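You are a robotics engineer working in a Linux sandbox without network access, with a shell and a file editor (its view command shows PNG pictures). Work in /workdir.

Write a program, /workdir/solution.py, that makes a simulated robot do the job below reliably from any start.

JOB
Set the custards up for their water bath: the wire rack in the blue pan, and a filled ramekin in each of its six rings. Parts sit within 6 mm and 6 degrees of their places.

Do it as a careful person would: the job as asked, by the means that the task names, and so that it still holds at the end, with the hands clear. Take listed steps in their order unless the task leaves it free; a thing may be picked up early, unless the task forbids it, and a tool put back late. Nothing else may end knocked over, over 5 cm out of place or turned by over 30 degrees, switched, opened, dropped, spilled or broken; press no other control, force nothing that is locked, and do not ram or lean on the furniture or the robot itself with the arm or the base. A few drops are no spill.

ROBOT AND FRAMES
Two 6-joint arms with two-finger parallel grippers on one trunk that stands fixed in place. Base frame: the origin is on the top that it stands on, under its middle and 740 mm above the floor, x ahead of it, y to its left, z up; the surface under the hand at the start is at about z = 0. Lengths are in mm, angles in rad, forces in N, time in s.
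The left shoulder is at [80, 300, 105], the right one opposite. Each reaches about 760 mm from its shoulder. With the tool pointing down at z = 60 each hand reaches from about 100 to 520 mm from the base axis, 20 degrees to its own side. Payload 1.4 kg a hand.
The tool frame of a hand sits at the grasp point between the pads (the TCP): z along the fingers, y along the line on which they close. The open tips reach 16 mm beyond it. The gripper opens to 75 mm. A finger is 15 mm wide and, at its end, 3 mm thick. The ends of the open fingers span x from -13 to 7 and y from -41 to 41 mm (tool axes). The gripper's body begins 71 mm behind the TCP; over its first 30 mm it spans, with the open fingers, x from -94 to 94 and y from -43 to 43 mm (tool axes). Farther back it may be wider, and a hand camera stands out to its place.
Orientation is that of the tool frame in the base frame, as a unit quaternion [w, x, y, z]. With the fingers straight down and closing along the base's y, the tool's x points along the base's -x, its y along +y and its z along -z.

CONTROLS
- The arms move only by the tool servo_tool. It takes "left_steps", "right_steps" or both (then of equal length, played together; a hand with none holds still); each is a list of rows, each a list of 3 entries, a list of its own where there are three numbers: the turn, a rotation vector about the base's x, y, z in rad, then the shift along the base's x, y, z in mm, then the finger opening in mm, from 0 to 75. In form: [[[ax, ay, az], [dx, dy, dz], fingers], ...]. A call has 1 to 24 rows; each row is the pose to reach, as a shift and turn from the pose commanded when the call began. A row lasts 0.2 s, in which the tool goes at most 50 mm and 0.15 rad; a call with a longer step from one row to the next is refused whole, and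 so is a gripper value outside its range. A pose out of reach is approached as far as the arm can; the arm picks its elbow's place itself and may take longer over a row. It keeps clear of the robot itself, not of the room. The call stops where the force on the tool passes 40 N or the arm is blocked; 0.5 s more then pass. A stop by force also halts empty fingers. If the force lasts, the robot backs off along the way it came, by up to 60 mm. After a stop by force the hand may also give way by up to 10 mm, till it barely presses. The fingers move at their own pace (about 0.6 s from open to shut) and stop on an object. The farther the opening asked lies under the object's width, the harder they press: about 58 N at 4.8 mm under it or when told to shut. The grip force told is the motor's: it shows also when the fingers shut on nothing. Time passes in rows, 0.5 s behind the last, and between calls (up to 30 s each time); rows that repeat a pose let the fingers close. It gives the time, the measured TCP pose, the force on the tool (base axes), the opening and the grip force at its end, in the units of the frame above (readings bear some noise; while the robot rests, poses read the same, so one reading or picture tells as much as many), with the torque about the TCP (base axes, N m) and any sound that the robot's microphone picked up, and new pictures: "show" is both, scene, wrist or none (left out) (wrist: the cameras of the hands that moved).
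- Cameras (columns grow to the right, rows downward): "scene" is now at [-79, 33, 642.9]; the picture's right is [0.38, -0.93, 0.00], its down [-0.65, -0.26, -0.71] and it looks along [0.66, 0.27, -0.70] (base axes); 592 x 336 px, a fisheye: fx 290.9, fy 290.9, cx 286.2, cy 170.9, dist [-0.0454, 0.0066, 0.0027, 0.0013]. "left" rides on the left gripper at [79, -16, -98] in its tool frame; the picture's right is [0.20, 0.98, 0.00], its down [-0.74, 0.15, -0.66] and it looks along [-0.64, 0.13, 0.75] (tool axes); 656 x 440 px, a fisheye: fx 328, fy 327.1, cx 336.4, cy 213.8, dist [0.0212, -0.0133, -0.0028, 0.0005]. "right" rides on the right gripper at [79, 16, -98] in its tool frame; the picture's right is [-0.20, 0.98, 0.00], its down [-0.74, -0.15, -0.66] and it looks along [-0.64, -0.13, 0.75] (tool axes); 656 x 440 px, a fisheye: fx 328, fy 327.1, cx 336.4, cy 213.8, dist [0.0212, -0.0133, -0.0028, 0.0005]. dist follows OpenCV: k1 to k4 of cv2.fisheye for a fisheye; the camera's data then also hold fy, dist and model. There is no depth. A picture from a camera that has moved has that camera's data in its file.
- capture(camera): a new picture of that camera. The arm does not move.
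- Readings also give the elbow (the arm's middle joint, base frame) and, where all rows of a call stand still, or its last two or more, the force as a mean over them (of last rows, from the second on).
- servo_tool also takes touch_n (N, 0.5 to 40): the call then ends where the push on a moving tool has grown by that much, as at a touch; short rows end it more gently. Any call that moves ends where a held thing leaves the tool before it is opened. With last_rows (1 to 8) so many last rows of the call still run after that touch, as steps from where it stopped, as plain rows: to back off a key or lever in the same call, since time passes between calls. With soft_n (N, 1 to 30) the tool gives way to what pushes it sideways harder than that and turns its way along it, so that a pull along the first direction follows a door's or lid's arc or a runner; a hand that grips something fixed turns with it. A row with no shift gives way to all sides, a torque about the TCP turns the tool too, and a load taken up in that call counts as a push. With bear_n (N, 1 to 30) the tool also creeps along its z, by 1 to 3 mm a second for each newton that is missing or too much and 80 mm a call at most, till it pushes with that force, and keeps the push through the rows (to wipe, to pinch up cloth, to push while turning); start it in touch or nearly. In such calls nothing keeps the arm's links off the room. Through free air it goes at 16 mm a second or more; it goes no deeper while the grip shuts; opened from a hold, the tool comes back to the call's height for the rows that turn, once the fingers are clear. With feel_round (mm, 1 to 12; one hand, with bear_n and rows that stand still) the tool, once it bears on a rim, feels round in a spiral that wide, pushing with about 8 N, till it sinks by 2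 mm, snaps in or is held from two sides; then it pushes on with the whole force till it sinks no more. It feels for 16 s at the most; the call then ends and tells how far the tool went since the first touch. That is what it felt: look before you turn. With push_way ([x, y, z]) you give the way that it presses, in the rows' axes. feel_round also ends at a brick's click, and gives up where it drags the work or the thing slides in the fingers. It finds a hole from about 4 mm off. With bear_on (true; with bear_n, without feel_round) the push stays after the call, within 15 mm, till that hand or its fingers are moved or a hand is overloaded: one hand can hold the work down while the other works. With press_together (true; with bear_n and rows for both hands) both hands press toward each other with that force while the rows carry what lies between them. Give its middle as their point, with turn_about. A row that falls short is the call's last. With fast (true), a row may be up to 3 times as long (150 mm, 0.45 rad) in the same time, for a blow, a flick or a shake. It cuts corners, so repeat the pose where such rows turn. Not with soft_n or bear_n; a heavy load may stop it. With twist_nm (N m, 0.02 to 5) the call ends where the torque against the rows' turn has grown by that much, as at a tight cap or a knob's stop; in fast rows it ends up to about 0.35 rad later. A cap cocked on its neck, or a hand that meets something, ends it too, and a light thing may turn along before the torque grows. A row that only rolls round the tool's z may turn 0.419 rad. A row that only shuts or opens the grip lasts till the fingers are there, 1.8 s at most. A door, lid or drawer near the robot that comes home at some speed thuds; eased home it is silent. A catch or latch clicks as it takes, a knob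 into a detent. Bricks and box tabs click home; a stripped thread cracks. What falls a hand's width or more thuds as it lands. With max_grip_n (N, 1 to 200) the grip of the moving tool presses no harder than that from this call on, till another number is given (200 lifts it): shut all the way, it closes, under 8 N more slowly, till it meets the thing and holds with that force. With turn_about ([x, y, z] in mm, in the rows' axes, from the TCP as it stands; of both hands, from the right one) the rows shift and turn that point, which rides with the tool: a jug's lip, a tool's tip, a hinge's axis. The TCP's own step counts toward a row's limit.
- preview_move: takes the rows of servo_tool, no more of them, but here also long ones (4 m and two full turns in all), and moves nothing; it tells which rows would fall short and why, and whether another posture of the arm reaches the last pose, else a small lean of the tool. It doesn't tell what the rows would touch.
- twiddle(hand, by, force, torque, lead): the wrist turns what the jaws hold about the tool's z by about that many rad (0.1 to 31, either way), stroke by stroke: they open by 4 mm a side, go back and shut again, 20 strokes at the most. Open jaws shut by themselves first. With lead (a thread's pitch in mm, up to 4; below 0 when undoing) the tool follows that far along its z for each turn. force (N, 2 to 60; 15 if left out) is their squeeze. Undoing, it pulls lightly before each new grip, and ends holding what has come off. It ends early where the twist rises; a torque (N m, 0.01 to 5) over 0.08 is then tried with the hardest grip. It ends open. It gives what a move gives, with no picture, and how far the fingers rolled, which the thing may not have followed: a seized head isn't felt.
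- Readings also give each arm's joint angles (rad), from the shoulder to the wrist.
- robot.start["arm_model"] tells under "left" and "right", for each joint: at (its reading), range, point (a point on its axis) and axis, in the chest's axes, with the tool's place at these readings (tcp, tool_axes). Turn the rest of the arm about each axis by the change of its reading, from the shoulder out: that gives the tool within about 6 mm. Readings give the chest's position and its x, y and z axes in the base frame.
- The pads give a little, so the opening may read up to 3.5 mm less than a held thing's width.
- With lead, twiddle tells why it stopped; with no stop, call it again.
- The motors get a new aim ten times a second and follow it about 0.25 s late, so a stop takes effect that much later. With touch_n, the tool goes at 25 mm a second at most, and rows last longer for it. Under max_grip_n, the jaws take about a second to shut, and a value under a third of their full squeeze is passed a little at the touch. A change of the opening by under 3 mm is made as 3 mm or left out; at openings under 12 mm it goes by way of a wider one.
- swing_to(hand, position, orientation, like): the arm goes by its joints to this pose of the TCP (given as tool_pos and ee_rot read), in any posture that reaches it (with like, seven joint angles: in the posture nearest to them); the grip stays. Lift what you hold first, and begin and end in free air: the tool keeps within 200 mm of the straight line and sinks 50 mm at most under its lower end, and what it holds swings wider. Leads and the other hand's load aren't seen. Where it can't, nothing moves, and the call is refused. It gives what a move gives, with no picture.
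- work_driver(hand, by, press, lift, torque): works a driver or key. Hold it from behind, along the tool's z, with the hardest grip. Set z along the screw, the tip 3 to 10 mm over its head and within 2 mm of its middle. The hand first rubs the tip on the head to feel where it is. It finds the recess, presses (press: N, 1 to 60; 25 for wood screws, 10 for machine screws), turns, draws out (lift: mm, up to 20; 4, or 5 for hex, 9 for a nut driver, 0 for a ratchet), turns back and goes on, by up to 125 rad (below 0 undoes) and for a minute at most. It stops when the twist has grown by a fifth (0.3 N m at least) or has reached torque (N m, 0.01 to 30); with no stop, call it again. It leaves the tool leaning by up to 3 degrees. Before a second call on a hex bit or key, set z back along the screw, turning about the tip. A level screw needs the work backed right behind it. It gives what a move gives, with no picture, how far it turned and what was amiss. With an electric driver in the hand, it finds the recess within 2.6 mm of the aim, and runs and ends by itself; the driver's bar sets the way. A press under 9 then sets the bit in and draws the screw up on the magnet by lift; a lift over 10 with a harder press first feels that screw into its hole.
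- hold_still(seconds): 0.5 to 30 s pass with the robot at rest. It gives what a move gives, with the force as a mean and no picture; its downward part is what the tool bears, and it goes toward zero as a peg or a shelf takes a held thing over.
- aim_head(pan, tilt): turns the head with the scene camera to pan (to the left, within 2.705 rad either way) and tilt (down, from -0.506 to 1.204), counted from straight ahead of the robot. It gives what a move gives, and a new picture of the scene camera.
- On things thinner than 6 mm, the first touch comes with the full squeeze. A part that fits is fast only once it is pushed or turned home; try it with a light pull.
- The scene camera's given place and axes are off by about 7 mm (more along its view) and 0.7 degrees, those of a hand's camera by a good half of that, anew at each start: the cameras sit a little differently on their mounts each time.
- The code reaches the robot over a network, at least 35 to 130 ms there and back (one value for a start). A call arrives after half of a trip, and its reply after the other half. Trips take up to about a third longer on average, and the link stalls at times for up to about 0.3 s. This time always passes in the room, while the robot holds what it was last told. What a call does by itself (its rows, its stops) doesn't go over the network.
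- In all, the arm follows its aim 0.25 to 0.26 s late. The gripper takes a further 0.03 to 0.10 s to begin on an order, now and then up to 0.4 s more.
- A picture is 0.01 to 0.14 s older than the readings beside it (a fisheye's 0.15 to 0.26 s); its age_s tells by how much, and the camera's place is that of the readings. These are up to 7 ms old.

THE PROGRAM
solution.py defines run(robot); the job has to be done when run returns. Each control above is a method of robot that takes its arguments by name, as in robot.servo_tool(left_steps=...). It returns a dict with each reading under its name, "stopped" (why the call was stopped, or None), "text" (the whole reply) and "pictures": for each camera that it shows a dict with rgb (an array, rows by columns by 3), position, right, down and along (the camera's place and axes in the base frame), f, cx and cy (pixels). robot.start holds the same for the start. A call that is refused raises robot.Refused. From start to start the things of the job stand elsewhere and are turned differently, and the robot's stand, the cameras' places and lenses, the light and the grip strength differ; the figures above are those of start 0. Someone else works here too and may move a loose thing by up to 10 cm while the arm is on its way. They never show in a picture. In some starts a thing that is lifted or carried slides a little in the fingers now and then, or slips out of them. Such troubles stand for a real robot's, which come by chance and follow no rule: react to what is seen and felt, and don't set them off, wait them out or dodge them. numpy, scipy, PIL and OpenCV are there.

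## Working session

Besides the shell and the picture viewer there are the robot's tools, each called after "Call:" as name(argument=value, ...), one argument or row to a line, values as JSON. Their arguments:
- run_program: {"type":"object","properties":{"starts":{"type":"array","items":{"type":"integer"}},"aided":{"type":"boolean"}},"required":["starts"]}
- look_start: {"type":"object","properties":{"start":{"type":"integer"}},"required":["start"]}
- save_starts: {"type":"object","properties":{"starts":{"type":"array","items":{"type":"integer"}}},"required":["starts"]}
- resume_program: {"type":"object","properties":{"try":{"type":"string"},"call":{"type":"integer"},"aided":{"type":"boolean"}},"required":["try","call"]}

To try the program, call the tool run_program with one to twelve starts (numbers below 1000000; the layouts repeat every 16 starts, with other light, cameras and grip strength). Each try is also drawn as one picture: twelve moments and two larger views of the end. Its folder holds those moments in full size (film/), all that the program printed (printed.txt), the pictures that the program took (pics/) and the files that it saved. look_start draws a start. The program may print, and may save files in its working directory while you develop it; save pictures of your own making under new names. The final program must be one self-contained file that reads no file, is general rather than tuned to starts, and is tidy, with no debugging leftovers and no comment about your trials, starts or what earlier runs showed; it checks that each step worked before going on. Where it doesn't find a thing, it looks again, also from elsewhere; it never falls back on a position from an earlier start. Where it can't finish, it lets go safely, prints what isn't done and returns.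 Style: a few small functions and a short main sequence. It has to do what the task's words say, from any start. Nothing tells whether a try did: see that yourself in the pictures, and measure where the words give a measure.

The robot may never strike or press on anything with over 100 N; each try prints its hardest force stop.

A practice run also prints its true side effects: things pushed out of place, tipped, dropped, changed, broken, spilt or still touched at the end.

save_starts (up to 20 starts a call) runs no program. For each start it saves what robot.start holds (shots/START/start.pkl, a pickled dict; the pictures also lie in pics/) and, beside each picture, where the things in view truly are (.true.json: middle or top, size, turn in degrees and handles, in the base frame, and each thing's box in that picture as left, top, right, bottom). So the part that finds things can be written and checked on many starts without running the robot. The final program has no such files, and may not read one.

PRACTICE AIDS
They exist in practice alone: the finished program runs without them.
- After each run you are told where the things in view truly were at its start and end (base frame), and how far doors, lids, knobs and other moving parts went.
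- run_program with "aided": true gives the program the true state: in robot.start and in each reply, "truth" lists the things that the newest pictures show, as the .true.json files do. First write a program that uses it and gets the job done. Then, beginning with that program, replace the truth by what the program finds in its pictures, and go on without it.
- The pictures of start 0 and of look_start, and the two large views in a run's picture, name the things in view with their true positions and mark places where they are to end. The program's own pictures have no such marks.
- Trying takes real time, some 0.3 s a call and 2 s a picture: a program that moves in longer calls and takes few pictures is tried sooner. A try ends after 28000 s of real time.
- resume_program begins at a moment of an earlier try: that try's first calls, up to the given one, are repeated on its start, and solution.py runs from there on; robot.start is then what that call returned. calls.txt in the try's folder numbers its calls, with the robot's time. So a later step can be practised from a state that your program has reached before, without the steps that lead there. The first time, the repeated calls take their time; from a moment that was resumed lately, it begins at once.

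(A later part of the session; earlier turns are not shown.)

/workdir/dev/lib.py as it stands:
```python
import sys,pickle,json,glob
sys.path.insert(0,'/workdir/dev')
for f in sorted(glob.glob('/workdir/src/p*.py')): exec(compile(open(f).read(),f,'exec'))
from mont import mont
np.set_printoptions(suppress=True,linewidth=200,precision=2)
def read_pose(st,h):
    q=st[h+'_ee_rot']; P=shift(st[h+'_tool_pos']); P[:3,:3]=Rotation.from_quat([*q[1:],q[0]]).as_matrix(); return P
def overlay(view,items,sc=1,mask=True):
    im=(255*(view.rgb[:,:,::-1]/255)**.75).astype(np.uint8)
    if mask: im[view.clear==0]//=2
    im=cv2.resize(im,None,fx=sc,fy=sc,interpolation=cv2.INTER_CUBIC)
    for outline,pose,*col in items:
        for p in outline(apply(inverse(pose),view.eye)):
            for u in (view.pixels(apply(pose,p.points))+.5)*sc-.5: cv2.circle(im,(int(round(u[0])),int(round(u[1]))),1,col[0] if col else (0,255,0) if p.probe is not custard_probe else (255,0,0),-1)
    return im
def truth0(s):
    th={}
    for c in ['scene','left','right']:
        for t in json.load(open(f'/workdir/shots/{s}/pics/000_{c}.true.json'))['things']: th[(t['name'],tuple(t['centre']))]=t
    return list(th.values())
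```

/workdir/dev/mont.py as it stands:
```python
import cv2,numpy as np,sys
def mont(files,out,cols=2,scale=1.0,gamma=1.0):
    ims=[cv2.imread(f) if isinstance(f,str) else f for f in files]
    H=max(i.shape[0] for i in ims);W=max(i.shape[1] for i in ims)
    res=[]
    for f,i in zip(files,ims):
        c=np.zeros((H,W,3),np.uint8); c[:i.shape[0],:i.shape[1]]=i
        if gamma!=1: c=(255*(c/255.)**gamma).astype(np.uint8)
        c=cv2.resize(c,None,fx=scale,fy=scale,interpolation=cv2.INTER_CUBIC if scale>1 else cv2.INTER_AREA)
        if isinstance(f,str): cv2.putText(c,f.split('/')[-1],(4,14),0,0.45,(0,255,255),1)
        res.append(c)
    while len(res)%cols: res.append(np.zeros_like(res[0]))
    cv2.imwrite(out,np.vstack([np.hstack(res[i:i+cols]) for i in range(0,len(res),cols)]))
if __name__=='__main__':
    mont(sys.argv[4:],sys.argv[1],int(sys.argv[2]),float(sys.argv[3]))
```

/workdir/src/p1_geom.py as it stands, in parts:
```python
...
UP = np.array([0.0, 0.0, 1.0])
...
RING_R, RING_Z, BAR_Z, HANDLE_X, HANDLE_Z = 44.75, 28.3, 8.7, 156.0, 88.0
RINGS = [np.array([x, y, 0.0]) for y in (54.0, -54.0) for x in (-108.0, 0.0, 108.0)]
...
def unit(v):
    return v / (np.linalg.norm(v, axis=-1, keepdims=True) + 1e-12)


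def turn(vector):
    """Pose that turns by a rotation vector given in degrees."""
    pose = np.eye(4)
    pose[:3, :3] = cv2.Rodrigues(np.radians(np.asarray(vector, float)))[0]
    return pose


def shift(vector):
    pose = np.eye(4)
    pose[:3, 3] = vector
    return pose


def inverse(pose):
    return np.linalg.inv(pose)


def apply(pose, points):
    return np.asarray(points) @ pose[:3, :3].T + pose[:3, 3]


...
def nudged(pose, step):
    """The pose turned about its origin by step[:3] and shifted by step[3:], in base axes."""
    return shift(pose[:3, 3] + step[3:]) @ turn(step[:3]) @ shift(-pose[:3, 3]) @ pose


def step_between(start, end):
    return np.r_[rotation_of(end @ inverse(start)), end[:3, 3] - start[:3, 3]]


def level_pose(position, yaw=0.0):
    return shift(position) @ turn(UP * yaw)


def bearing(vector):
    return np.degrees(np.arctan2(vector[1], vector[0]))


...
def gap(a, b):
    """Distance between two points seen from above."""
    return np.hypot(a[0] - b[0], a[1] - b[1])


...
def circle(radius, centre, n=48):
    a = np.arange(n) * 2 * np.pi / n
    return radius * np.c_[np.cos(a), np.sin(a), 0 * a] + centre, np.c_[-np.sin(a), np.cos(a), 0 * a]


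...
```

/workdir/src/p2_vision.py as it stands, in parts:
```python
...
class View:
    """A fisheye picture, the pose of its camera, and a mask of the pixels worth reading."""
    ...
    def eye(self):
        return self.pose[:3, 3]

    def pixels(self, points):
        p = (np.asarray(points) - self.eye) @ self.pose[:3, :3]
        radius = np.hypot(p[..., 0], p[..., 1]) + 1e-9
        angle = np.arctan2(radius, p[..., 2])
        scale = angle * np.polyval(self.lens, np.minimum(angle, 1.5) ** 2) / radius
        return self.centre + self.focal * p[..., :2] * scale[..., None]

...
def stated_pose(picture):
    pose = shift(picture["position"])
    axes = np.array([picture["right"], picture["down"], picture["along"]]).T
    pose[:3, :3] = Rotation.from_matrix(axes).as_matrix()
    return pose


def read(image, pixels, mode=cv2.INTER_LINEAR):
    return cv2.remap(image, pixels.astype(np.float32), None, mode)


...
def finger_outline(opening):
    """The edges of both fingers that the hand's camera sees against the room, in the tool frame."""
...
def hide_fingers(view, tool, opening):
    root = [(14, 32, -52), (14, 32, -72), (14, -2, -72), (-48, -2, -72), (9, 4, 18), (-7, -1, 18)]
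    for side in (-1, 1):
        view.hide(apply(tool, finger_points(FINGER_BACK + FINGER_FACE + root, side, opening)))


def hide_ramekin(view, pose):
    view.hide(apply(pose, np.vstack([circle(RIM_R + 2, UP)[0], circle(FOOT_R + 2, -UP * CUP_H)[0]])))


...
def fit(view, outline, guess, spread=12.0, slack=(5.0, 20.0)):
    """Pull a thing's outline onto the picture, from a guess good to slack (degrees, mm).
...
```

```bash
cd /workdir; cat > src/p3_arm.py <<'E'


# ---------------------------------------------------------------- the arms

JOINTS = [0, 1, 3, 4, 5, 6]
POINTING_DOWN = turn([0, 180, 0])
MM_PER_DEGREE = np.array([3, 3, 3, 1, 1, 1])

# A thing seen in the tool frame, the true height of its origin if known, and whether
# it is the thing of the sighting before.
Sighting = namedtuple("Sighting", "joints pose height again")


class Trouble(Exception):
    """A step did not work out."""


class Arm:
    """One arm, its camera, and a running estimate of how far its joints' readings are off."""

    def __init__(self, robot, side):
        self.robot, self.side, self.reading = robot, side, robot.start
        model, chest = robot.start["arm_model"][side], robot.start["chest position"]
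        self.rest, self.limits = (np.degrees(model[key])[JOINTS] for key in ("at", "range"))
        self.axes = unit(np.array(model["axis"])[JOINTS])
        self.points = np.array(model["point"])[JOINTS] + chest
        self.rest_tool = frame(np.add(model["tcp"], chest), model["tool_axes"])
        self.base = self.points[0]
        self.errors = np.zeros(9)
        self.sightings = []
        self.opening = self.width
        self.mount = self.measure_mount(robot.start["pictures"][side])

    @property
    def joints(self):
        return np.degrees(self.reading[self.side + "_joint angles"])[JOINTS]

    @property
    def width(self):
        return self.reading[self.side + "_grip_width"]

    @property
    def tool(self):
        return self.true_tool(self.joints, self.errors)

    def chain(self, joints):
        """The tool's pose at these joint angles, and how it changes with each of them."""
        pose, points, axes = np.eye(4), [], []
        for point, axis, angle in zip(self.points, self.axes, joints - self.rest):
            points.append(apply(pose, point))
            axes.append(pose[:3, :3] @ axis)
            link = turn(axis * angle)
            link[:3, 3] = point - link[:3, :3] @ point
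            pose = pose @ link
        pose = pose @ self.rest_tool
        return pose, np.hstack([axes, np.radians(np.cross(axes, pose[:3, 3] - points))]).T

    def true_tool(self, joints, errors):
        return shift(errors[6:]) @ self.chain(joints + errors[:6])[0]

    def solve(self, pose, joints=None, margin=0.5):
        """Joint readings that bring the tool to the pose or near it, and the miss that is left."""
        if joints is None:
            joints = self.rest + np.eye(6)[0] * self.axes[0, 2] * bearing(pose[:3, 3] - self.base)
        for _ in range(20):
            reached, slope = self.chain(joints + self.errors[:6])
            miss = step_between(shift(self.errors[6:]) @ reached, pose) * MM_PER_DEGREE
            if np.linalg.norm(miss) < 0.05:
                break
            slope *= MM_PER_DEGREE[:, None]
            step = np.linalg.solve(slope.T @ slope + 0.01 * np.eye(6), slope.T @ miss)
            step *= min(1, 30 / np.abs(step).max())
            joints = np.clip(joints + step, self.limits[:, 0] + margin, self.limits[:, 1] - margin)
        return joints, np.linalg.norm(miss)

    def reaches(self, pose, margin=3.0):
        return self.solve(pose, margin=margin)[1] < 0.5

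    def measure_mount(self, picture):
        """The camera's pose in the tool frame, from where its picture shows the fingers."""
        view = View(picture)
        guesses = [shift(along * view.pose[:3, 2]) @ self.tool for along in (-12, -4, 4, 12)]
        fingers = best_fit(view, lambda eye: finger_outline(self.width), guesses, 10, (0.3, 15))
        return inverse(fingers.pose if fingers.match > 0.5 else self.tool) @ view.pose

    def look(self):
        picture = self.robot.capture(camera=self.side)["pictures"][self.side]
        view = View(picture, self.tool @ self.mount)
        hide_fingers(view, self.tool, self.width)
        return view

    def learn(self, pose, height, again):
        """Refine the joints' errors from a level thing just seen; gives its corrected pose."""
        seen = inverse(self.tool) @ pose
        self.sightings = self.sightings[-29:] + [Sighting(self.joints, seen, height, again)]

        def misfit(errors):
            poses = [self.true_tool(s.joints, errors) @ s.pose for s in self.sightings]
            terms = [errors[:6] / [1.5, 1.5, 1.5, 3, 3, 3],
                     (self.true_tool(self.rest, errors) - self.rest_tool)[:3, 3] / 5]
            for s, now, before in zip(self.sightings, poses, poses[:1] + poses):
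                terms.append(np.r_[np.degrees(now[:2, 2]) / 0.6, (now[2, 3] - s.height) / 2])
                if s.again:
                    terms.append(step_between(before, now)[2:5] / [0.6, 2.5, 2.5])
            return np.concatenate(terms)

        self.errors = least_squares(misfit, self.errors, loss="soft_l1", max_nfev=15).x
        return self.tool @ seen

    def play(self, path, **options):
        """Drive through these joint readings, a row each. False if the robot stopped short."""
        poses = [self.chain(joints)[0] for joints in [self.joints, *path]]
        for first in range(0, len(path), 24):
            steps = [step_between(poses[first], pose) for pose in poses[first + 1:first + 25]]
            rows = [[np.radians(s[:3]).tolist(), s[3:].tolist(), self.opening] for s in steps]
            self.reading = self.robot.servo_tool(**{self.side + "_steps": rows}, **options)
            if self.reading["stopped"]:
                return False
        return True

    def move(self, pose, held=np.eye(4), pace=30.0, **options):
        """Take the tool, or what it holds, straight to the pose, by at most pace mm a row."""
        start = self.tool @ held
        step = step_between(start, pose)
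        length = np.linalg.norm(step[3:]) + np.linalg.norm(step[:3]) * (4 + np.linalg.norm(held[:3, 3]) / 50)
        path = [self.joints]
        for share in eased(length / pace):
            path.append(self.solve(nudged(start, step * share) @ inverse(held), path[-1])[0])
        return self.play(path[1:], **options)

    def settle(self, pose, held=np.eye(4), pace=15.0, within=1.0):
        """Move to the pose, then take up what the soft joints leave over."""
        for _ in range(4):
            if not self.move(pose, held, pace):
                return False
            if np.linalg.norm(step_between(self.tool @ held, pose) * MM_PER_DEGREE) < within:
                break
        return True

    def swing(self, pose):
        """Take the empty hand to the pose by turning the joints evenly."""
        start, end = self.joints, self.solve(pose)[0]
        probe = [self.chain(joints)[0] for joints in np.linspace(start, end, 9)]
        steps = np.array([step_between(a, b) for a, b in zip(probe, probe[1:])])
        rows = 8 * max(np.linalg.norm(steps[:, :3], axis=1).max() / 7.5, np.linalg.norm(steps[:, 3:], axis=1).max() / 44)
        return self.play([start + (end - start) * share for share in eased(rows)])

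    def set_fingers(self, opening, **options):
        self.opening = opening
        self.play([self.joints] * 4, **options)


def eased(rows):
    """Shares of a way, a row each, that start and end gently and never step over 1 / rows."""
    count = int(np.ceil(rows)) + 2
    steps = np.minimum(np.minimum(np.arange(count), np.arange(count)[::-1]) + 1, 3.0)
    return np.r_[np.cumsum(steps) / steps.sum(), 1.0]
E
python3 - <<'E'
import re
p='/workdir/src/p1_geom.py'; s=open(p).read()
s=s.replace('''def inverse(pose):''','''def frame(position, axes):
    pose = shift(position)
    pose[:3, :3] = Rotation.from_matrix(np.transpose(axes)).as_matrix()
    return pose


def inverse(pose):''')
open(p,'w').write(s)
p='/workdir/src/p2_vision.py'; s=open(p).read()
s=s.replace('''    pose = shift(picture["position"])
    axes = np.array([picture["right"], picture["down"], picture["along"]]).T
    pose[:3, :3] = Rotation.from_matrix(axes).as_matrix()
    return pose
''','''    return frame(picture["position"], [picture["right"], picture["down"], picture["along"]])
''')
s+='''

def best_fit(view, outline, guesses, spread=12.0, slack=(5.0, 20.0)):
    return max((fit(view, outline, guess, spread, slack) for guess in guesses), key=lambda found: found.count)
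'''
open(p,'w').write(s)
E
cat > dev/tail.py <<'E'


import pickle as _pk
np.set_printoptions(suppress=True, linewidth=200, precision=1)
_LOG = open("log.txt", "w"); _N = [0]; _VIEWS = []
def note(*a):
    print(*[round(float(x), 2) if isinstance(x, (float, np.floating)) else x for x in a], file=_LOG, flush=True)
def p6(P):
    return np.r_[P[:3, 3], np.degrees(P[:2, 2]), bearing(P[:3, 0])]
def snap(tag, view, items=()):
    im = (255 * (view.rgb[:, :, ::-1] / 255) ** .75).astype(np.uint8)
    im[view.clear == 0] = im[view.clear == 0] * .6
    for outline, pose in items:
        for p in outline(apply(inverse(pose), view.eye)):
            if len(p.points):
                for u in view.pixels(apply(pose, p.points)):
                    if np.abs(u).max() < 2000: cv2.circle(im, (int(round(u[0])), int(round(u[1]))), 1, (0, 255, 0), -1)
    cv2.putText(im, f"{_N[0]} {tag}", (4, 14), 0, .5, (0, 255, 255), 1)
    cv2.imwrite(f"v{_N[0]:03d}.jpg", im, [1, 85]); note("  snap", _N[0], tag)
    _pk.dump((tag, cv2.imencode(".png", view.rgb)[1], view.pose, view.focal, view.centre, view.lens, cv2.imencode(".png", view.clear)[1], [p for o, p in items]), open(f"v{_N[0]:03d}.pkl", "wb"))
    _N[0] += 1
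_play = Arm.play
def _logged_play(self, path, **options):
    ok = _play(self, path, **options); r = self.reading
    extra = [l[:200] for l in r["text"].split("\n") if any(w in l for w in ("reach", "sound", "heard", "left the", "slip", "meet"))]
    note("   ", self.side[0], "t", r["time_s"], "n", len(path), "at", self.tool[:3, 3], "miss", step_between(self.chain(path[-1])[0], self.chain(self.joints)[0]), "F", r[self.side + "_contact_force"], "w", self.width, r[self.side + "_grasp_force"], options or "", r["stopped"] or "", extra or "")
    return ok
Arm.play = _logged_play
E
cat > dev/build.py <<'E'
import sys,glob,re
src=''.join(open(f).read() for f in sorted(glob.glob('/workdir/src/p*.py')))
if sys.argv[1:]==['final']:
    src=''.join(l for l in src.splitlines(True) if not l.rstrip().endswith('# dev'))
else:
    src+=open('/workdir/dev/tail.py').read()+''.join(open(f).read() for f in sys.argv[1:])
open('/workdir/solution.py','w').write(src); compile(src,'solution.py','exec'); print(len(src.splitlines()),'lines')
E
cat > dev/e1.py <<'E'

def hand(pos,yaw,lean): return level_pose(pos,yaw)@turn([0,-lean,0])@POINTING_DOWN
def headed(pose,heading):
    z=pose[:3,2]; y=unit(np.cross(z,turn(UP*heading)[:3,0])); return frame(pose[:3,3],[np.cross(y,z),y,z])
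def pinch(side,lean,depth,taper=7): return shift([0,side*41.4,-depth])@turn([-side*taper,0,0])@turn([0,-lean,0])@POINTING_DOWN@shift([1.5,0,-11])
rng=np.random.default_rng(0)
def see(a,o,g,tag,n=1,sp=12,sl=(5,20)):
    v=a.look(); f=best_fit(v,o,[g]+[nudged(g,rng.normal(size=6)*[2,2,2,8,8,3]) for k in range(n-1)],sp,sl); snap(tag,v,[(o,f.pose)]); note(tag,f.match,int(f.count),p6(f.pose)); return f.pose
def run(robot):
    T=robot.start['truth']; L=Arm(robot,'left')
    pan=[level_pose([*t['centre'][:2],0],t['yaw']) for t in T if 'pan' in t['name']][0]; rack=[level_pose([*t['centre'][:2],0],t['yaw']) for t in T if 'rack' in t['name']][0]
    note('truth',p6(pan),p6(rack))
    for i,(d,yaw,lean) in enumerate([([-40,0,140],0,3),([0,50,140],-90,5)]):
        L.swing(hand(pan[:3,3]+d,yaw,lean)); pan=L.learn(see(L,pan_outline,pan,'pan',6,16),0,i>0); note(L.errors,p6(pan))
    for i,(d,yaw,lean) in enumerate([([-40,0,140],0,15),([0,0,110],0,12)]):
        L.swing(hand(rack[:3,3]+d,yaw,lean)); rack=L.learn(see(L,rack_outline,rack,'rack',6,16),0,i>0); note(L.errors,p6(rack))
    L.set_fingers(48)
    G=hand([0,0,RING_Z+4],0,12)
    L.settle(shift(UP*30)@rack@G); rack=see(L,rack_outline,rack,'rack')
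    L.settle(shift(UP*30)@rack@G); L.settle(rack@G); rack=see(L,rack_outline,rack,'rack'); note('rel',step_between(rack@G,L.tool))
    L.set_fingers(0); rack=see(L,rack_outline,rack,'shut'); held=inverse(L.tool)@rack
    def chk(o,tag):
        nonlocal held
        h=inverse(L.tool)@see(L,o,L.tool@held,tag); note('   held change',step_between(held,h)); held=h
    yaw=bearing(rack[:3,0])
    L.move(level_pose([*rack[:2,3],20],yaw),held,10); chk(rack_outline,'lift')
    L.move(level_pose([*rack[:2,3],75],yaw),held,20); chk(rack_outline,'lift')
    spot=[pan[0,3]-60,rack[1,3],75]; pyaw=bearing(pan[:3,0])
    L.move(level_pose(spot,yaw),held); L.move(level_pose(spot,pyaw),held); chk(rack_outline,'turned')
    L.move(level_pose(pan[:3,3]+[0,90,100],pyaw),held); pan=see(L,pan_outline,pan,'pan',3,12,(1,20))
    L.settle(level_pose(pan[:3,3]*[1,1,0]+[0,0,62],pyaw),held);chk(rack_outline,'over'); p2=see(L,pan_outline,pan,'pan',3,12,(1,20)); robot.capture(camera='scene')
    P=level_pose([p2[0,3],pan[1,3],0],bearing(p2[:3,0]))
    L.settle(shift(UP*55)@P,held); L.settle(shift(UP*30)@P,held,5); see(L,pan_outline,pan,'pan',3,12,(1,20));robot.capture(camera='scene')
    L.move(shift(UP*-4)@P,held,5,touch_n=12); note('rack at',p6(L.tool@held)); chk(rack_outline,'down')
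    rack=L.tool@held
    L.set_fingers(48); L.move(shift(UP*100)@L.tool); rack=see(L,rack_outline,rack,'placed')
    # ramekin
    rams=sorted([t for t in T if t['name']=='filled ramekin'],key=lambda t:gap(t['centre'],L.base))
    for t,depth,ring in zip(rams,(4,7),(1,4)):
        cup=shift(np.array(t['centre'])+[0,0,24.5]); az=bearing(cup[:3,3]-L.base); G=pinch(1,18,depth); note('cup',t)
        L.set_fingers(30); L.swing(shift(UP*80)@headed(cup,az)@G); cup=headed(see(L,ramekin_outline,cup,'cup',6,16,(10,20)),az)
        L.settle(shift(UP*25)@cup@G); cup=headed(see(L,ramekin_outline,cup,'cup'),az)
        L.settle(shift(UP*20)@cup@G); L.settle(cup@G,pace=6); cup=headed(see(L,ramekin_outline,cup,'cup'),az); note('rel',step_between(cup@G,L.tool))
        L.set_fingers(0); held=inverse(G); chk(ramekin_outline,'shut')
        L.move(shift(UP*15)@L.tool,pace=6); chk(ramekin_outline,'lift')
        L.move(level_pose([*cup[:2,3],150],az),held,15); chk(ramekin_outline,'lift'); robot.hold_still(seconds=10); chk(ramekin_outline,'wait')
        R=apply(rack,RINGS[ring]); az=bearing(R-L.base)
        L.move(level_pose([*R[:2],155],az),held,20); chk(ramekin_outline,'over')
        for z in (120,88):
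            L.settle(level_pose([*R[:2],z],az),held); chk(ramekin_outline,'over')
            v=L.look(); hide_ramekin(v,L.tool@held); f=fit(v,rack_outline,rack,10,(1,20)); snap('rack',v,[(rack_outline,f.pose)]); note('rack',f.match,int(f.count),p6(f.pose)); R=apply(f.pose,RINGS[ring])
        L.settle(level_pose([*R[:2],85],az),held); L.move(level_pose([*R[:2],50],az),held,4,touch_n=8); note('cup at',p6(L.tool@held)); chk(ramekin_outline,'down')
        cup=L.tool@held; L.set_fingers(20); L.move(shift(UP*30)@L.tool,pace=10); see(L,ramekin_outline,cup,'placed'); L.move(shift(UP*50)@L.tool)
E
python3 dev/build.py dev/e1.py
```

```text
553 lines
```

Call:
run_program(
  starts=[0],
  aided=true,
)

```text
start 0: the program ran to its end; ended at 220 s after 149 calls; force stops 0; side effects: none; picture: runs/006_start0/film.png
truly, at the start (base frame, mm): enamel pan middle [395.0, 216.0, 25.0], turned -91.0 degrees; wire rack middle [358.0, 568.0, 47.0], turned -3.0 degrees; filled ramekin middle [194.0, -211.0, 31.0], turned -54.0 degrees; filled ramekin middle [355.0, -171.0, 34.0], turned -76.0 degrees; filled ramekin middle [472.0, -189.0, 34.0], turned -53.0 degrees; filled ramekin middle [174.0, 28.0, 24.0], turned -96.0 degrees; filled ramekin middle [373.0, -53.0, 34.0], turned -7.0 degrees; filled ramekin middle [491.0, -72.0, 34.0], turned 16.0 degrees; ramekin board middle [364.0, -112.0, 5.0], turned -99.0 degrees; bath leaflet middle [623.0, 230.0, 133.0], turned -90.0 degrees
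truly, at the end (base frame, mm): enamel pan middle [395.0, 216.0, 25.0], turned -91.0 degrees; wire rack middle [355.0, 563.0, 47.0], turned -3.0 degrees; filled ramekin middle [194.0, -211.0, 31.0], turned -54.0 degrees; filled ramekin middle [355.0, -171.0, 34.0], turned -76.0 degrees; filled ramekin middle [472.0, -189.0, 34.0], turned -53.0 degrees; filled ramekin middle [454.0, 250.0, 28.0], turned -39.0 degrees; filled ramekin middle [349.0, 239.0, 28.0], turned 27.0 degrees; filled ramekin middle [491.0, -72.0, 34.0], turned 16.0 degrees; ramekin board middle [364.0, -112.0, 5.0], turned -99.0 degrees; bath leaflet middle [623.0, 230.0, 133.0], turned -90.0 degrees
```

```bash
cd /workdir; cut -c1-260 runs/006_start0/log.txt | head -120
```

```text
truth [395. 216.   0.   0.   0. -91.] [358. 568.   0.   0.   0.  -3.]
    l t 1.9 n 6 at [354.6 216.6 138.3] miss [-0.1  0.4 -0.2 -0.4  0.6 -1.7] F [2.6, 0.1, 1.7] w 75.0 0.1   
  snap 0 pan
pan 0.99 121 [392.9 218.7   5.3  -1.1  -2.2 -92.8]
[ 0.  -0.1  0.1  0.5 -2.3  0.1  2.7  6.8 -4.9] [388.7 214.6   0.5   0.   -0.1 -92.8]
    l t 6.0 n 15 at [389.  263.3 141.2] miss [-0.5  0.1  0.3  0.3 -1.3  0.6] F [-3.1, 0.2, -2.0] w 75.0 0.0   
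  snap 1 pan
pan 1.0 104 [392.6 220.5   1.9   0.4  -0.4 -92.8]
[-0.  -0.4  0.1  0.7 -2.5 -0.6  3.4  6.7 -7.5] [392.8 219.6   1.    0.2  -0.2 -93.4]
    l t 10.3 n 16 at [317.3 567.7 141.6] miss [ 0.3  0.  -0.4 -0.7 -0.3  1.6] F [-1.0, -2.3, -1.4] w 75.0 0.1   
  snap 2 rack
rack 0.93 347 [359.6 568.1  -5.2   0.2  -0.3  -5.9]
[-0.  -0.6  0.1  0.8 -2.6  0.2  4.   7.5 -7.4] [360.3 567.8  -3.9   0.1  -0.1  -5.2]
    l t 12.8 n 5 at [359.7 567.8 107.4] miss [-0.3 -0.2  0.3 -0.6 -0.1  1.3] F [-3.4, -1.4, -1.9] w 75.0 0.1   
  snap 3 rack
rack 0.93 307 [361.5 568.2  -3.9   0.3  -0.1  -5.4]
[-0.  -1.2  0.3  1.1 -2.6  0.6  6.2  7.9 -8.5] [362.3 566.7  -2.    0.2  -0.1  -5. ]
    l t 15.3 n 4 at [360.1 566.7 108.6] miss [ 0.1  0.3 -0.  -0.3  0.3 -0.7] F [-1.7, -1.3, -0.5] w 48.0 0.1   
    l t 17.5 n 8 at [363.5 568.4  63.9] miss [ 0.5 -0.4  0.7  1.1  1.7  3.6] F [0.1, 0.3, 1.1] w 48.0 0.0   
    l t 18.9 n 4 at [361.9 565.6  56.4] miss [-0.5  0.1 -0.2 -0.5 -1.1 -3.9] F [-2.2, -1.3, -1.0] w 48.0 0.1   
    l t 20.3 n 4 at [362.2 566.5  58.5] miss [-0.   0.2 -0.3 -0.2 -0.2 -1.8] F [-1.6, -0.6, -1.4] w 48.0 0.0   
    l t 21.7 n 4 at [362.9 566.6  59.5] miss [-0.   0.1 -0.4  0.5 -0.1 -0.8] F [-0.9, 0.1, -1.1] w 48.0 0.1   
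  snap 4 rack
rack 0.94 242 [362.3 567.1  -1.8   0.2  -0.1  -5. ]
    l t 23.5 n 4 at [363.3 566.6  62. ] miss [-0.1 -0.  -0.   0.9 -0.4  1.5] F [-0.8, -1.5, -1.2] w 48.0 0.0   
    l t 24.9 n 4 at [362.9 567.9  62. ] miss [-0.  -0.1  0.   0.4  0.9  1.5] F [0.0, 0.3, 0.5] w 48.0 0.1   
    l t 26.3 n 4 at [362.3 566.9  59. ] miss [-0.1  0.  -0.  -0.1 -0.1 -1.5] F [2.5, 1.7, 1.1] w 48.0 0.0   
    l t 27.9 n 4 at [362.3 566.9  59. ] miss [-0.1  0.   0.1 -0.2 -0.2 -1.5] F [0.5, 1.1, 0.0] w 48.0 0.1   
    l t 29.5 n 5 at [364.  568.4  36.4] miss [ 0.3 -0.4 -0.   1.7  1.4  5.9] F [0.3, 0.4, 1.4] w 48.0 0.1   
    l t 30.9 n 4 at [360.7 566.   27.3] miss [ 0.1 -0.   0.1 -1.7 -1.1 -3.2] F [0.9, 0.6, 1.0] w 48.0 0.0   
    l t 32.3 n 4 at [362.6 567.6  31.1] miss [ 0.1 -0.1  0.1  0.2  0.5  0.6] F [-4.5, -3.8, -0.9] w 48.0 0.0   
  snap 5 rack
rack 0.91 210 [362.4 568.7  -1.5   0.3  -0.2  -4.9]
rel [-0.  -0.1  0.1  0.1 -1.   0.3]
    l t 34.1 n 4 at [362.5 567.5  30.3] miss [-0.1  0.2  0.  -0.1 -0.1 -0.8] F [1.3, 1.8, 0.4] w 26.4 58.1   
  snap 6 shut
shut 0.91 193 [362.1 567.8  -2.4   0.2  -0.1  -4.9]
    l t 36.2 n 6 at [359.9 565.3  46.3] miss [-0.6  1.  -0.  -2.6 -2.3 -6.5] F [1.5, -1.0, -0.3] w 0.0 43.8  stopped in row 6 (left hand): the held thing left the tool; the commanded pose is now the measured one ['stopped in row 6 (left hand): the held thing l
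  snap 7 lift
lift 0.39 92 [359.6 565.9   8.4   7.1   5.   -5.6]
   held change [ 4.9  5.7 -0.6  0.5  0.8  5.2]
    l t 38.9 n 9 at [357.9 563.4 109.2] miss [-0.3  0.4 -0.1  0.2 -0.5 -3.2] F [1.7, 0.0, 1.2] w 0.0 43.6   
  snap 8 lift
lift 0.33 77 [365.2 569.8  72.9  -0.2   3.8  -4.7]
   held change [ 3.2 -0.9 -1.3 -3.1  3.   0. ]
    l t 40.8 n 5 at [327.5 558.2 112.4] miss [-0.1 -0.4  0.   1.8 -0.7  1.5] F [1.9, 0.9, 0.6] w 0.0 43.9   
    l t 45.0 n 18 at [304.8 566.4 113.6] miss [ 0.2 -0.7  0.2  0.3  0.2  2.6] F [-3.6, -5.3, -1.9] w 0.0 43.5   
  snap 9 turned
turned 0.29 71 [311.9 560.9  74.1   9.    5.4 -69.5]
   held change [ 3.3  0.2  1.8  0.8 -0.1  2.8]
    l t 49.3 n 17 at [379.1 318.6 136.7] miss [-0.1  0.8 -0.2 -2.4  2.1 -2.7] F [0.4, 1.0, 0.3] w 0.0 43.9   
  snap 10 pan
pan 1.0 117 [392.4 224.6   1.6   0.1   0.1 -92.7]
    l t 52.2 n 10 at [381.1 230.5 105.2] miss [-0.  -0.7 -0.2  0.2 -1.2  5.1] F [-1.7, 1.2, 1.1] w 0.0 44.1   
    l t 53.6 n 4 at [381.3 230.7  99.2] miss [ 0.1 -0.1  0.1  0.2 -0.9 -1.1] F [0.3, -0.1, 0.7] w 0.0 44.3   
    l t 55.0 n 4 at [381.4 232.2  98.8] miss [-0.   0.   0.1  0.3  0.6 -1.5] F [-2.0, 0.4, -0.6] w 0.0 43.7   
    l t 56.4 n 4 at [380.7 232.1  99.1] miss [ 0.   0.2  0.1 -0.4  0.5 -1.1] F [-1.5, 0.0, -0.1] w 0.0 43.8   
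  snap 11 over
over 0.37 89 [393.1 231.8  65.   -0.7  -0.7 -91.9]
   held change [-1.2  1.  -1.   5.3  1.8 -5.7]
  snap 12 pan
pan 1.0 108 [394.8 222.6   0.4   0.1   0.3 -92.5]
    l t 58.7 n 5 at [382.8 227.1  92. ] miss [ 0.1 -0.2  0.1 -0.1  1.7  2.8] F [0.0, 0.7, 1.4] w 0.0 43.7   
    l t 60.1 n 4 at [383.3 225.6  89.6] miss [ 0.1 -0.3 -0.1  0.5  0.1  0.3] F [-0.3, 0.2, 0.9] w 0.0 43.8   
    l t 61.5 n 4 at [382.4 225.3  86.5] miss [-0.1  0.4 -0.1 -0.5 -0.2 -2.8] F [-1.8, 0.8, 0.3] w 0.0 44.5   
    l t 62.9 n 4 at [382.3 224.6  87.8] miss [-0.1  0.4 -0.2 -0.5 -0.9 -1.6] F [-0.7, 0.8, -1.8] w 0.0 44.4   
    l t 65.3 n 9 at [384.  224.3  68.6] miss [-0.2 -0.2 -0.1  1.3 -1.1  4.3] F [0.2, -0.3, 1.1] w 0.0 44.1   
    l t 66.9 n 5 at [382.  225.5  62.7] miss [ 0.  -0.   0.1 -0.9  0.1 -1.6] F [1.9, 0.8, 1.1] w 0.0 43.9   
    l t 68.3 n 4 at [382.5 225.4  63.3] miss [ 0.  -0.2  0.1 -0.3 -0.1 -1. ] F [-1.5, 0.9, -0.1] w 0.0 43.9   
    l t 69.8 n 4 at [383.2 225.2  64. ] miss [ 0.1  0.3  0.1  0.4 -0.2 -0.3] F [1.6, 0.6, 1.2] w 0.0 43.8   
  snap 13 pan
pan 0.95 87 [395.3 214.9  -2.4  -0.5   0.8 -94.2]
    l t 73.0 n 11 at [383.5 225.1  33.1] miss [ 0.  -0.1  0.2  0.8 -0.3  2.8] F [0.2, -0.8, 0.5] w 0.0 43.7 {'touch_n': 12}  
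rack at [395.6 224.3  -1.2  -0.1  -0.  -92.4]
  snap 14 down
down 0.12 29 [399.2 227.7   0.4  -1.    0.6 -84.2]
   held change [-3.4  0.8 -7.4  2.9  3.8 -2. ]
    l t 75.0 n 4 at [383.1 225.2  31.2] miss [-0.  -0.1  0.  -0.5  0.1 -1.8] F [-0.5, -0.3, 0.3] w 48.4 0.0   
    l t 77.0 n 7 at [382.5 226.1 128.5] miss [ 0.1  0.3 -0.1 -0.6  0.9 -2.8] F [0.1, 0.5, -1.3] w 48.4 0.0   
  snap 15 placed
placed 0.17 47 [400.1 246.    6.6  -6.4   4.3 -86.1]
cup {'name': 'filled ramekin', 'centre': [174.0, 28.0, 24.0], 'size': [88.0, 88.0, 49.0], 'yaw': -96.0, 'tilt': 0, 'foot_top_z': [0.0, 49.0]}
    l t 79.0 n 4 at [382.5 226.1 130.2] miss [-0.  -0.   0.  -0.   0.   1.8] F [-0.1, 0.4, -1.1] w 30.4 0.1   
    l t 81.4 n 9 at [211.2  49.3 134.6] miss [ 0.3  0.2 -0.1 -0.2  0.4  0.2] F [2.2, -0.6, -1.9] w 30.4 0.0   
  snap 16 cup
cup 1.0 97 [171.6  33.3  46.4   0.8   0.5   1.2]
    l t 83.9 n 8 at [210.4  53.1  79.3] miss [-0.2 -0.6  0.2  1.2 -1.3  2.8] F [0.7, -0.8, -0.3] w 30.4 0.1   
    l t 85.3 n 4 at [208.9  55.   74.7] miss [-0.2  0.  -0.2 -0.3  0.7 -2. ] F [-1.3, 0.6, -1.5] w 30.4 0.1   
    l t 86.7 n 4 at [208.7  55.1  75.5] miss [ 0.1  0.1 -0.2 -0.5  0.9 -1.1] F [-0.8, 1.6, -0.6] w 30.4 0.2   
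    l t 88.1 n 4 at [208.7  53.5  77.1] miss [-0.1  0.1  0.1 -0.4 -0.8  0.5] F [-1.6, 1.4, -0.7] w 30.4 0.0   
  snap 17 cup
cup 1.0 114 [173.   33.8  46.7   1.2  -0.1 -67.2]
    l t 89.7 n 4 at [209.8  54.6  72.9] miss [-0.2  0.   0.2 -0.7 -0.1  1. ] F [-0.8, -1.4, 1.1] w 30.4 0.1   
    l t 91.1 n 4 at [210.5  55.3  71.3] miss [ 0.4 -0.  -0.1 -0.1  0.7 -0.5] F [-1.9, 1.6, 0.5] w 30.4 0.1   
    l t 92.5 n 4 at [211.5  53.9  72. ] miss [-0.1 -0.3 -0.1  0.9 -0.8  0.2] F [0.5, -0.7, 0.6] w 30.4 0.0   
    l t 93.9 n 4 at [211.   54.3  71.6] miss [-0.1  0.   0.1  0.4 -0.4 -0.3] F [0.2, -1.6, 0.0] w 30.4 0.0   
    l t 95.9 n 7 at [210.1  55.   53.8] miss [ 0.1  0.   0.  -0.4  0.3  1.9] F [-0.6, 0.8, 0.7] w 30.4 0.1   
    l t 97.4 n 4 at [211.3  54.4  52.3] miss [ 0.1 -0.   0.1  0.7 -0.3  0.4] F [0.7, 0.3, 0.9] w 30.4 0.0   
    l t 98.8 n 4 at [210.4  54.7  50.6] miss [ 0.1 -0.  -0.  -0.2  0.  -1.3] F [0.4, -1.3, 0.5] w 30.4 0.1   
    l t 100.2 n 4 at [211.   55.   50.6] miss [ 0.1 -0.   0.1  0.4  0.3 -1.3] F [0.4, -1.2, 0.0] w 30.4 0.0   
  snap 18 cup
cup 0.9 91 [174.1  34.1  46.5   1.   -0.  -67.2]
rel [ 0.2  0.2  0.1 -0.7 -0.1 -1.2]
    l t 102.0 n 4 at [210.5  55.1  50.8] miss [-0.3  0.5 -0.2 -0.4  0.2  0.1] F [-1.3, 0.5, 0.7] w 3.3 58.1   
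  snap 19 shut
shut 0.96 90 [173.4  37.1  46.6   1.    0.2 -67.4]
   held change [-0.5 -0.3  0.2  2.   1.4 -1.5]
    l t 104.0 n 6 at [209.7  59.3  58.9] miss [ 1.4  0.   0.1 -0.8  4.2 -6.9] F [-0.9, 1.8, -4.8] w 3.3 57.9   
  snap 20 lift
lift 0.99 93 [172.5  41.3  54.1   0.9  -1.1 -67.3]
   held change [-0.1 -0.1  0.   0.1 -0.1  0.2]
    l t 106.8 n 10 at [213.4  52.2 156. ] miss [ 0.1 -0.3 -0.1  2.1 -0.   0.9] F [-0.6, 2.2, -4.6] w 3.5 58.8   
  snap 21 lift
lift 0.95 88 [176.4  34.6 150.9  -0.6  -0.3 -67.4]
   held change [-0.3  0.1  0.1  0.2  0.3 -0.3]
  snap 22 wait
wait 1.0 93 [176.6  35.2 151.2  -1.   -0.3 -67.3]
   held change [-0.4 -0.1  0.1  0.3  0.3 -0.5]
    l t 126.2 n 36 at [453.4 287.3 157.2] miss [ 0.2  0.1 -0.4 -3.6 -3.4 -1.7] F [-2.7, -0.5, -3.9] w 3.5 57.6   
  snap 23 over
```

View /workdir/runs/006_start0/film.png

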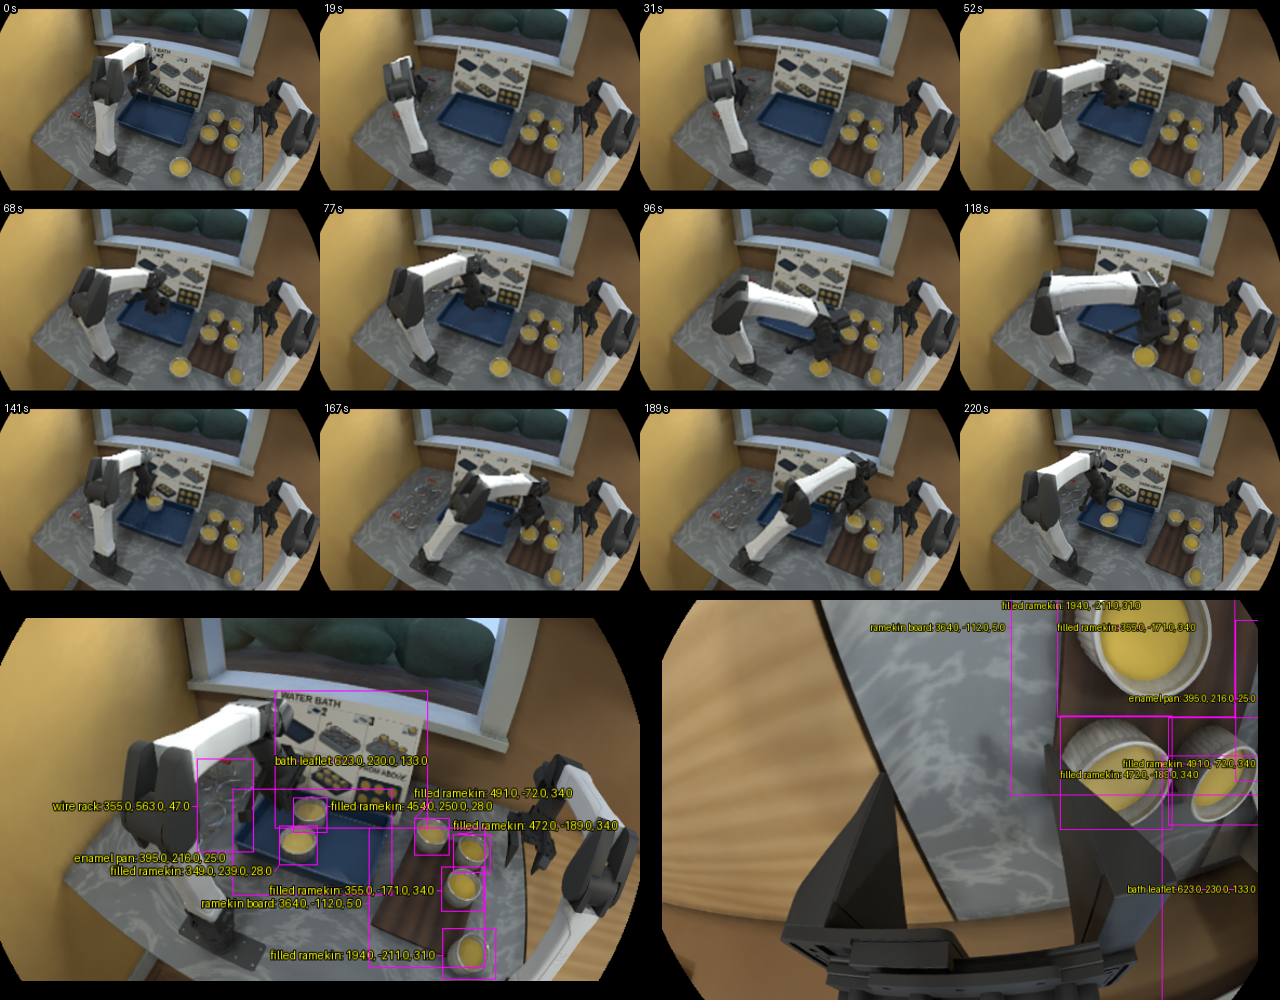

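```bash
cd /workdir; sed -n '120,$p' runs/006_start0/log.txt | cut -c1-200 | grep -v "^    l t.* n 4 " ; python3 - <<'E'
exec(open('/workdir/dev/lib.py').read())
ims=[]
for i in (5,6,7,8):
    t=pickle.load(open(f'runs/006_start0/v{i:03d}.pkl','rb')); im=cv2.imdecode(t[1],1)[:,:,::-1]
    ims.append((255*(im/255)**.7).astype(np.uint8))
mont(ims,'pics/a.png',2,1.2)
E
```

```text
  snap 23 over
over 0.77 72 [450.7 245.8 151.7   0.2   0.2  -7.6]
   held change [ 0.4  0.1 -0.1 -0.7 -0.7  1.8]
    l t 128.2 n 6 at [455.7 292.3 124.2] miss [ 0.   0.4  0.4 -0.3  0.7 -1.5] F [3.5, 0.1, -0.7] w 3.5 58.4   
  snap 24 over
over 0.85 80 [453.5 250.4 119.8  -0.3  -0.1  -7.2]
   held change [-0.1 -0.1  0.  -0.2 -0.2  0.3]
  snap 25 rack
rack 0.13 23 [400.3 247.5   0.1  -6.4   4.1 -86.5]
    l t 133.3 n 6 at [454.8 292.2  95.6] miss [ 0.1 -0.3 -0.1 -1.2 -0.9  1.8] F [2.7, -0.4, -1.9] w 3.5 57.7   
  snap 26 over
over 0.99 92 [454.8 252.4  88.9  -0.3  -0.2  -7.3]
   held change [-0.1 -0.2  0.   0.1  0.1 -0.3]
  snap 27 rack
rack 0.14 26 [396.5 245.8   9.3  -6.3   4.5 -86.1]
    l t 145.2 n 12 at [451.8 290.9  60.2] miss [-0.2 -0.6  0.3 -0.6 -0.7  4.7] F [0.2, 1.0, -2.6] w 3.5 58.2 {'touch_n': 8}  
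cup at [449.7 249.2  54.8  -0.6   0.2  -6.9]
  snap 28 down
down 0.95 89 [449.8 249.2  54.7  -0.6   0.3  -6.9]
   held change [ 0.1 -0.  -0.  -0.1 -0.   0.2]
    l t 149.1 n 7 at [455.9 289.4  90.7] miss [-0.3 -0.7  0.2  2.8 -0.8  0.5] F [0.2, 0.7, -1.3] w 20.5 0.0   
  snap 29 placed
placed 0.99 117 [453.8 248.   48.3  -0.1   0.1  -6.9]
    l t 150.8 n 5 at [455.2 288.6 144. ] miss [ 0.  -0.5 -0.1 -0.7 -0.8  3.4] F [-3.3, 0.5, -1.8] w 20.5 0.1   
cup {'name': 'filled ramekin', 'centre': [373.0, -53.0, 34.0], 'size': [88.0, 88.0, 49.0], 'yaw': -7.0, 'tilt': 0, 'foot_top_z': [10.0, 59.0]}
    l t 155.4 n 12 at [401.2 -19.4 144.4] miss [-0.   0.2 -0.  -0.5  1.7  3. ] F [-3.4, 3.2, -1.0] w 30.6 0.0   
  snap 30 cup
cup 0.99 101 [368.5 -51.2  58.7   0.3   0.6  -0. ]
    l t 157.9 n 8 at [398.9 -20.5  81. ] miss [ 0.6  0.2 -0.1  1.7 -1.3 -5.2] F [-0.7, 0.6, -0.3] w 30.6 0.0   
  snap 31 cup
cup 0.99 111 [369.6 -50.9  59.3   0.5   0.4 -48.4]
    l t 167.2 n 7 at [399.3 -19.2  63.3] miss [-0.1  0.1  0.2  1.  -0.3  1.5] F [1.3, -1.0, 1.1] w 30.6 0.1   
  snap 32 cup
cup 0.87 85 [370.5 -50.4  59.4  -0.    0.7 -48.4]
rel [ 0.3  0.6  0.1 -1.6 -0.1 -2.6]
  snap 33 shut
shut 0.92 78 [368.9 -48.9  60.9  -0.2   1.1 -48.9]
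   held change [-0.2 -0.5  0.1  1.1  2.1 -2.7]
    l t 175.2 n 6 at [396.5 -14.6  67.9] miss [ 1.6  0.4  0.3 -0.9  5.7 -8.3] F [-1.8, 1.8, -3.6] w 4.4 58.7   
  snap 34 lift
lift 0.9 77 [368.2 -43.3  67.    0.2  -0.6 -48.6]
   held change [-0.1  0.1  0.   0.1  0.1 -0.1]
    l t 177.8 n 9 at [401.9 -21.4 150.2] miss [ 0.3 -0.3 -0.2  2.7  0.8 -0.5] F [-1.4, 0.9, -3.0] w 4.4 57.8   
  snap 35 lift
lift 0.97 84 [373.  -47.6 150.8  -0.1  -1.3 -48.6]
   held change [-0.5  1.1 -0.   1.7  0.9 -2.3]
  snap 36 wait
wait 0.95 83 [372.9 -47.4 150.7  -0.1  -1.6 -48.6]
   held change [-0.3  0.3  0.   0.2  0.1 -0.1]
    l t 195.4 n 27 at [352.6 277.2 157.8] miss [ 0.4  0.1  0.1 -1.2 -2.9  4.2] F [1.9, -0.7, -1.7] w 4.2 58.4   
  snap 37 over
over 0.8 70 [346.5 238.8 158.2  -0.4  -0.  -11.4]
   held change [ 0.2 -0.6 -0.  -1.   0.2  1.1]
    l t 197.5 n 6 at [349.2 280.4 119.8] miss [-0.4  0.3  0.4 -3.5  0.2  0.2] F [1.8, -0.1, -1.9] w 4.2 58.1   
  snap 38 over
over 0.83 71 [347.8 241.5 119.1  -0.1  -0.1 -11.5]
   held change [-0.1 -0.3  0.1 -0.3 -0.4  0.6]
  snap 39 rack
rack 0.15 43 [396.4 243.    8.9  -6.3   4.3 -86. ]
    l t 204.0 n 6 at [348.6 278.   88.9] miss [ 0.2  0.1  0.  -0.   0.3  1. ] F [5.9, 1.9, 0.7] w 4.2 57.9   
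  snap 40 over
over 0.87 75 [343.3 238.3  87.7  -0.1  -0.2 -11.3]
   held change [-0.1 -0.3  0.1 -0.4 -0.5  0.7]
  snap 41 rack
rack 0.17 58 [402.1 244.7   3.3  -5.5   4.5 -86.5]
    l t 214.7 n 12 at [354.7 280.7  53.2] miss [ 0.  -0.2 -0.   0.9  0.1  2.9] F [1.0, -1.4, -2.1] w 4.2 57.6 {'touch_n': 8}  
cup at [349.3 241.1  52.8  -0.2  -0.  -11.5]
  snap 42 down
down 0.9 77 [349.6 240.7  52.4  -0.4   0.  -11.5]
   held change [-0.  -0.1  0.  -0.3 -0.3  0.5]
    l t 218.5 n 7 at [357.6 278.5  83.7] miss [-0.3 -0.7  0.1  3.  -0.3  0.3] F [-0.7, 0.9, -1.0] w 20.2 0.0   
  snap 43 placed
placed 0.93 111 [349.2 239.9  46.1   0.2   0.2 -11.5]
    l t 220.3 n 5 at [358.5 278.8 133.8] miss [-0.1 -0.   0.   1.   0.3  0. ] F [-0.8, -0.7, -3.3] w 20.2 0.0   
```

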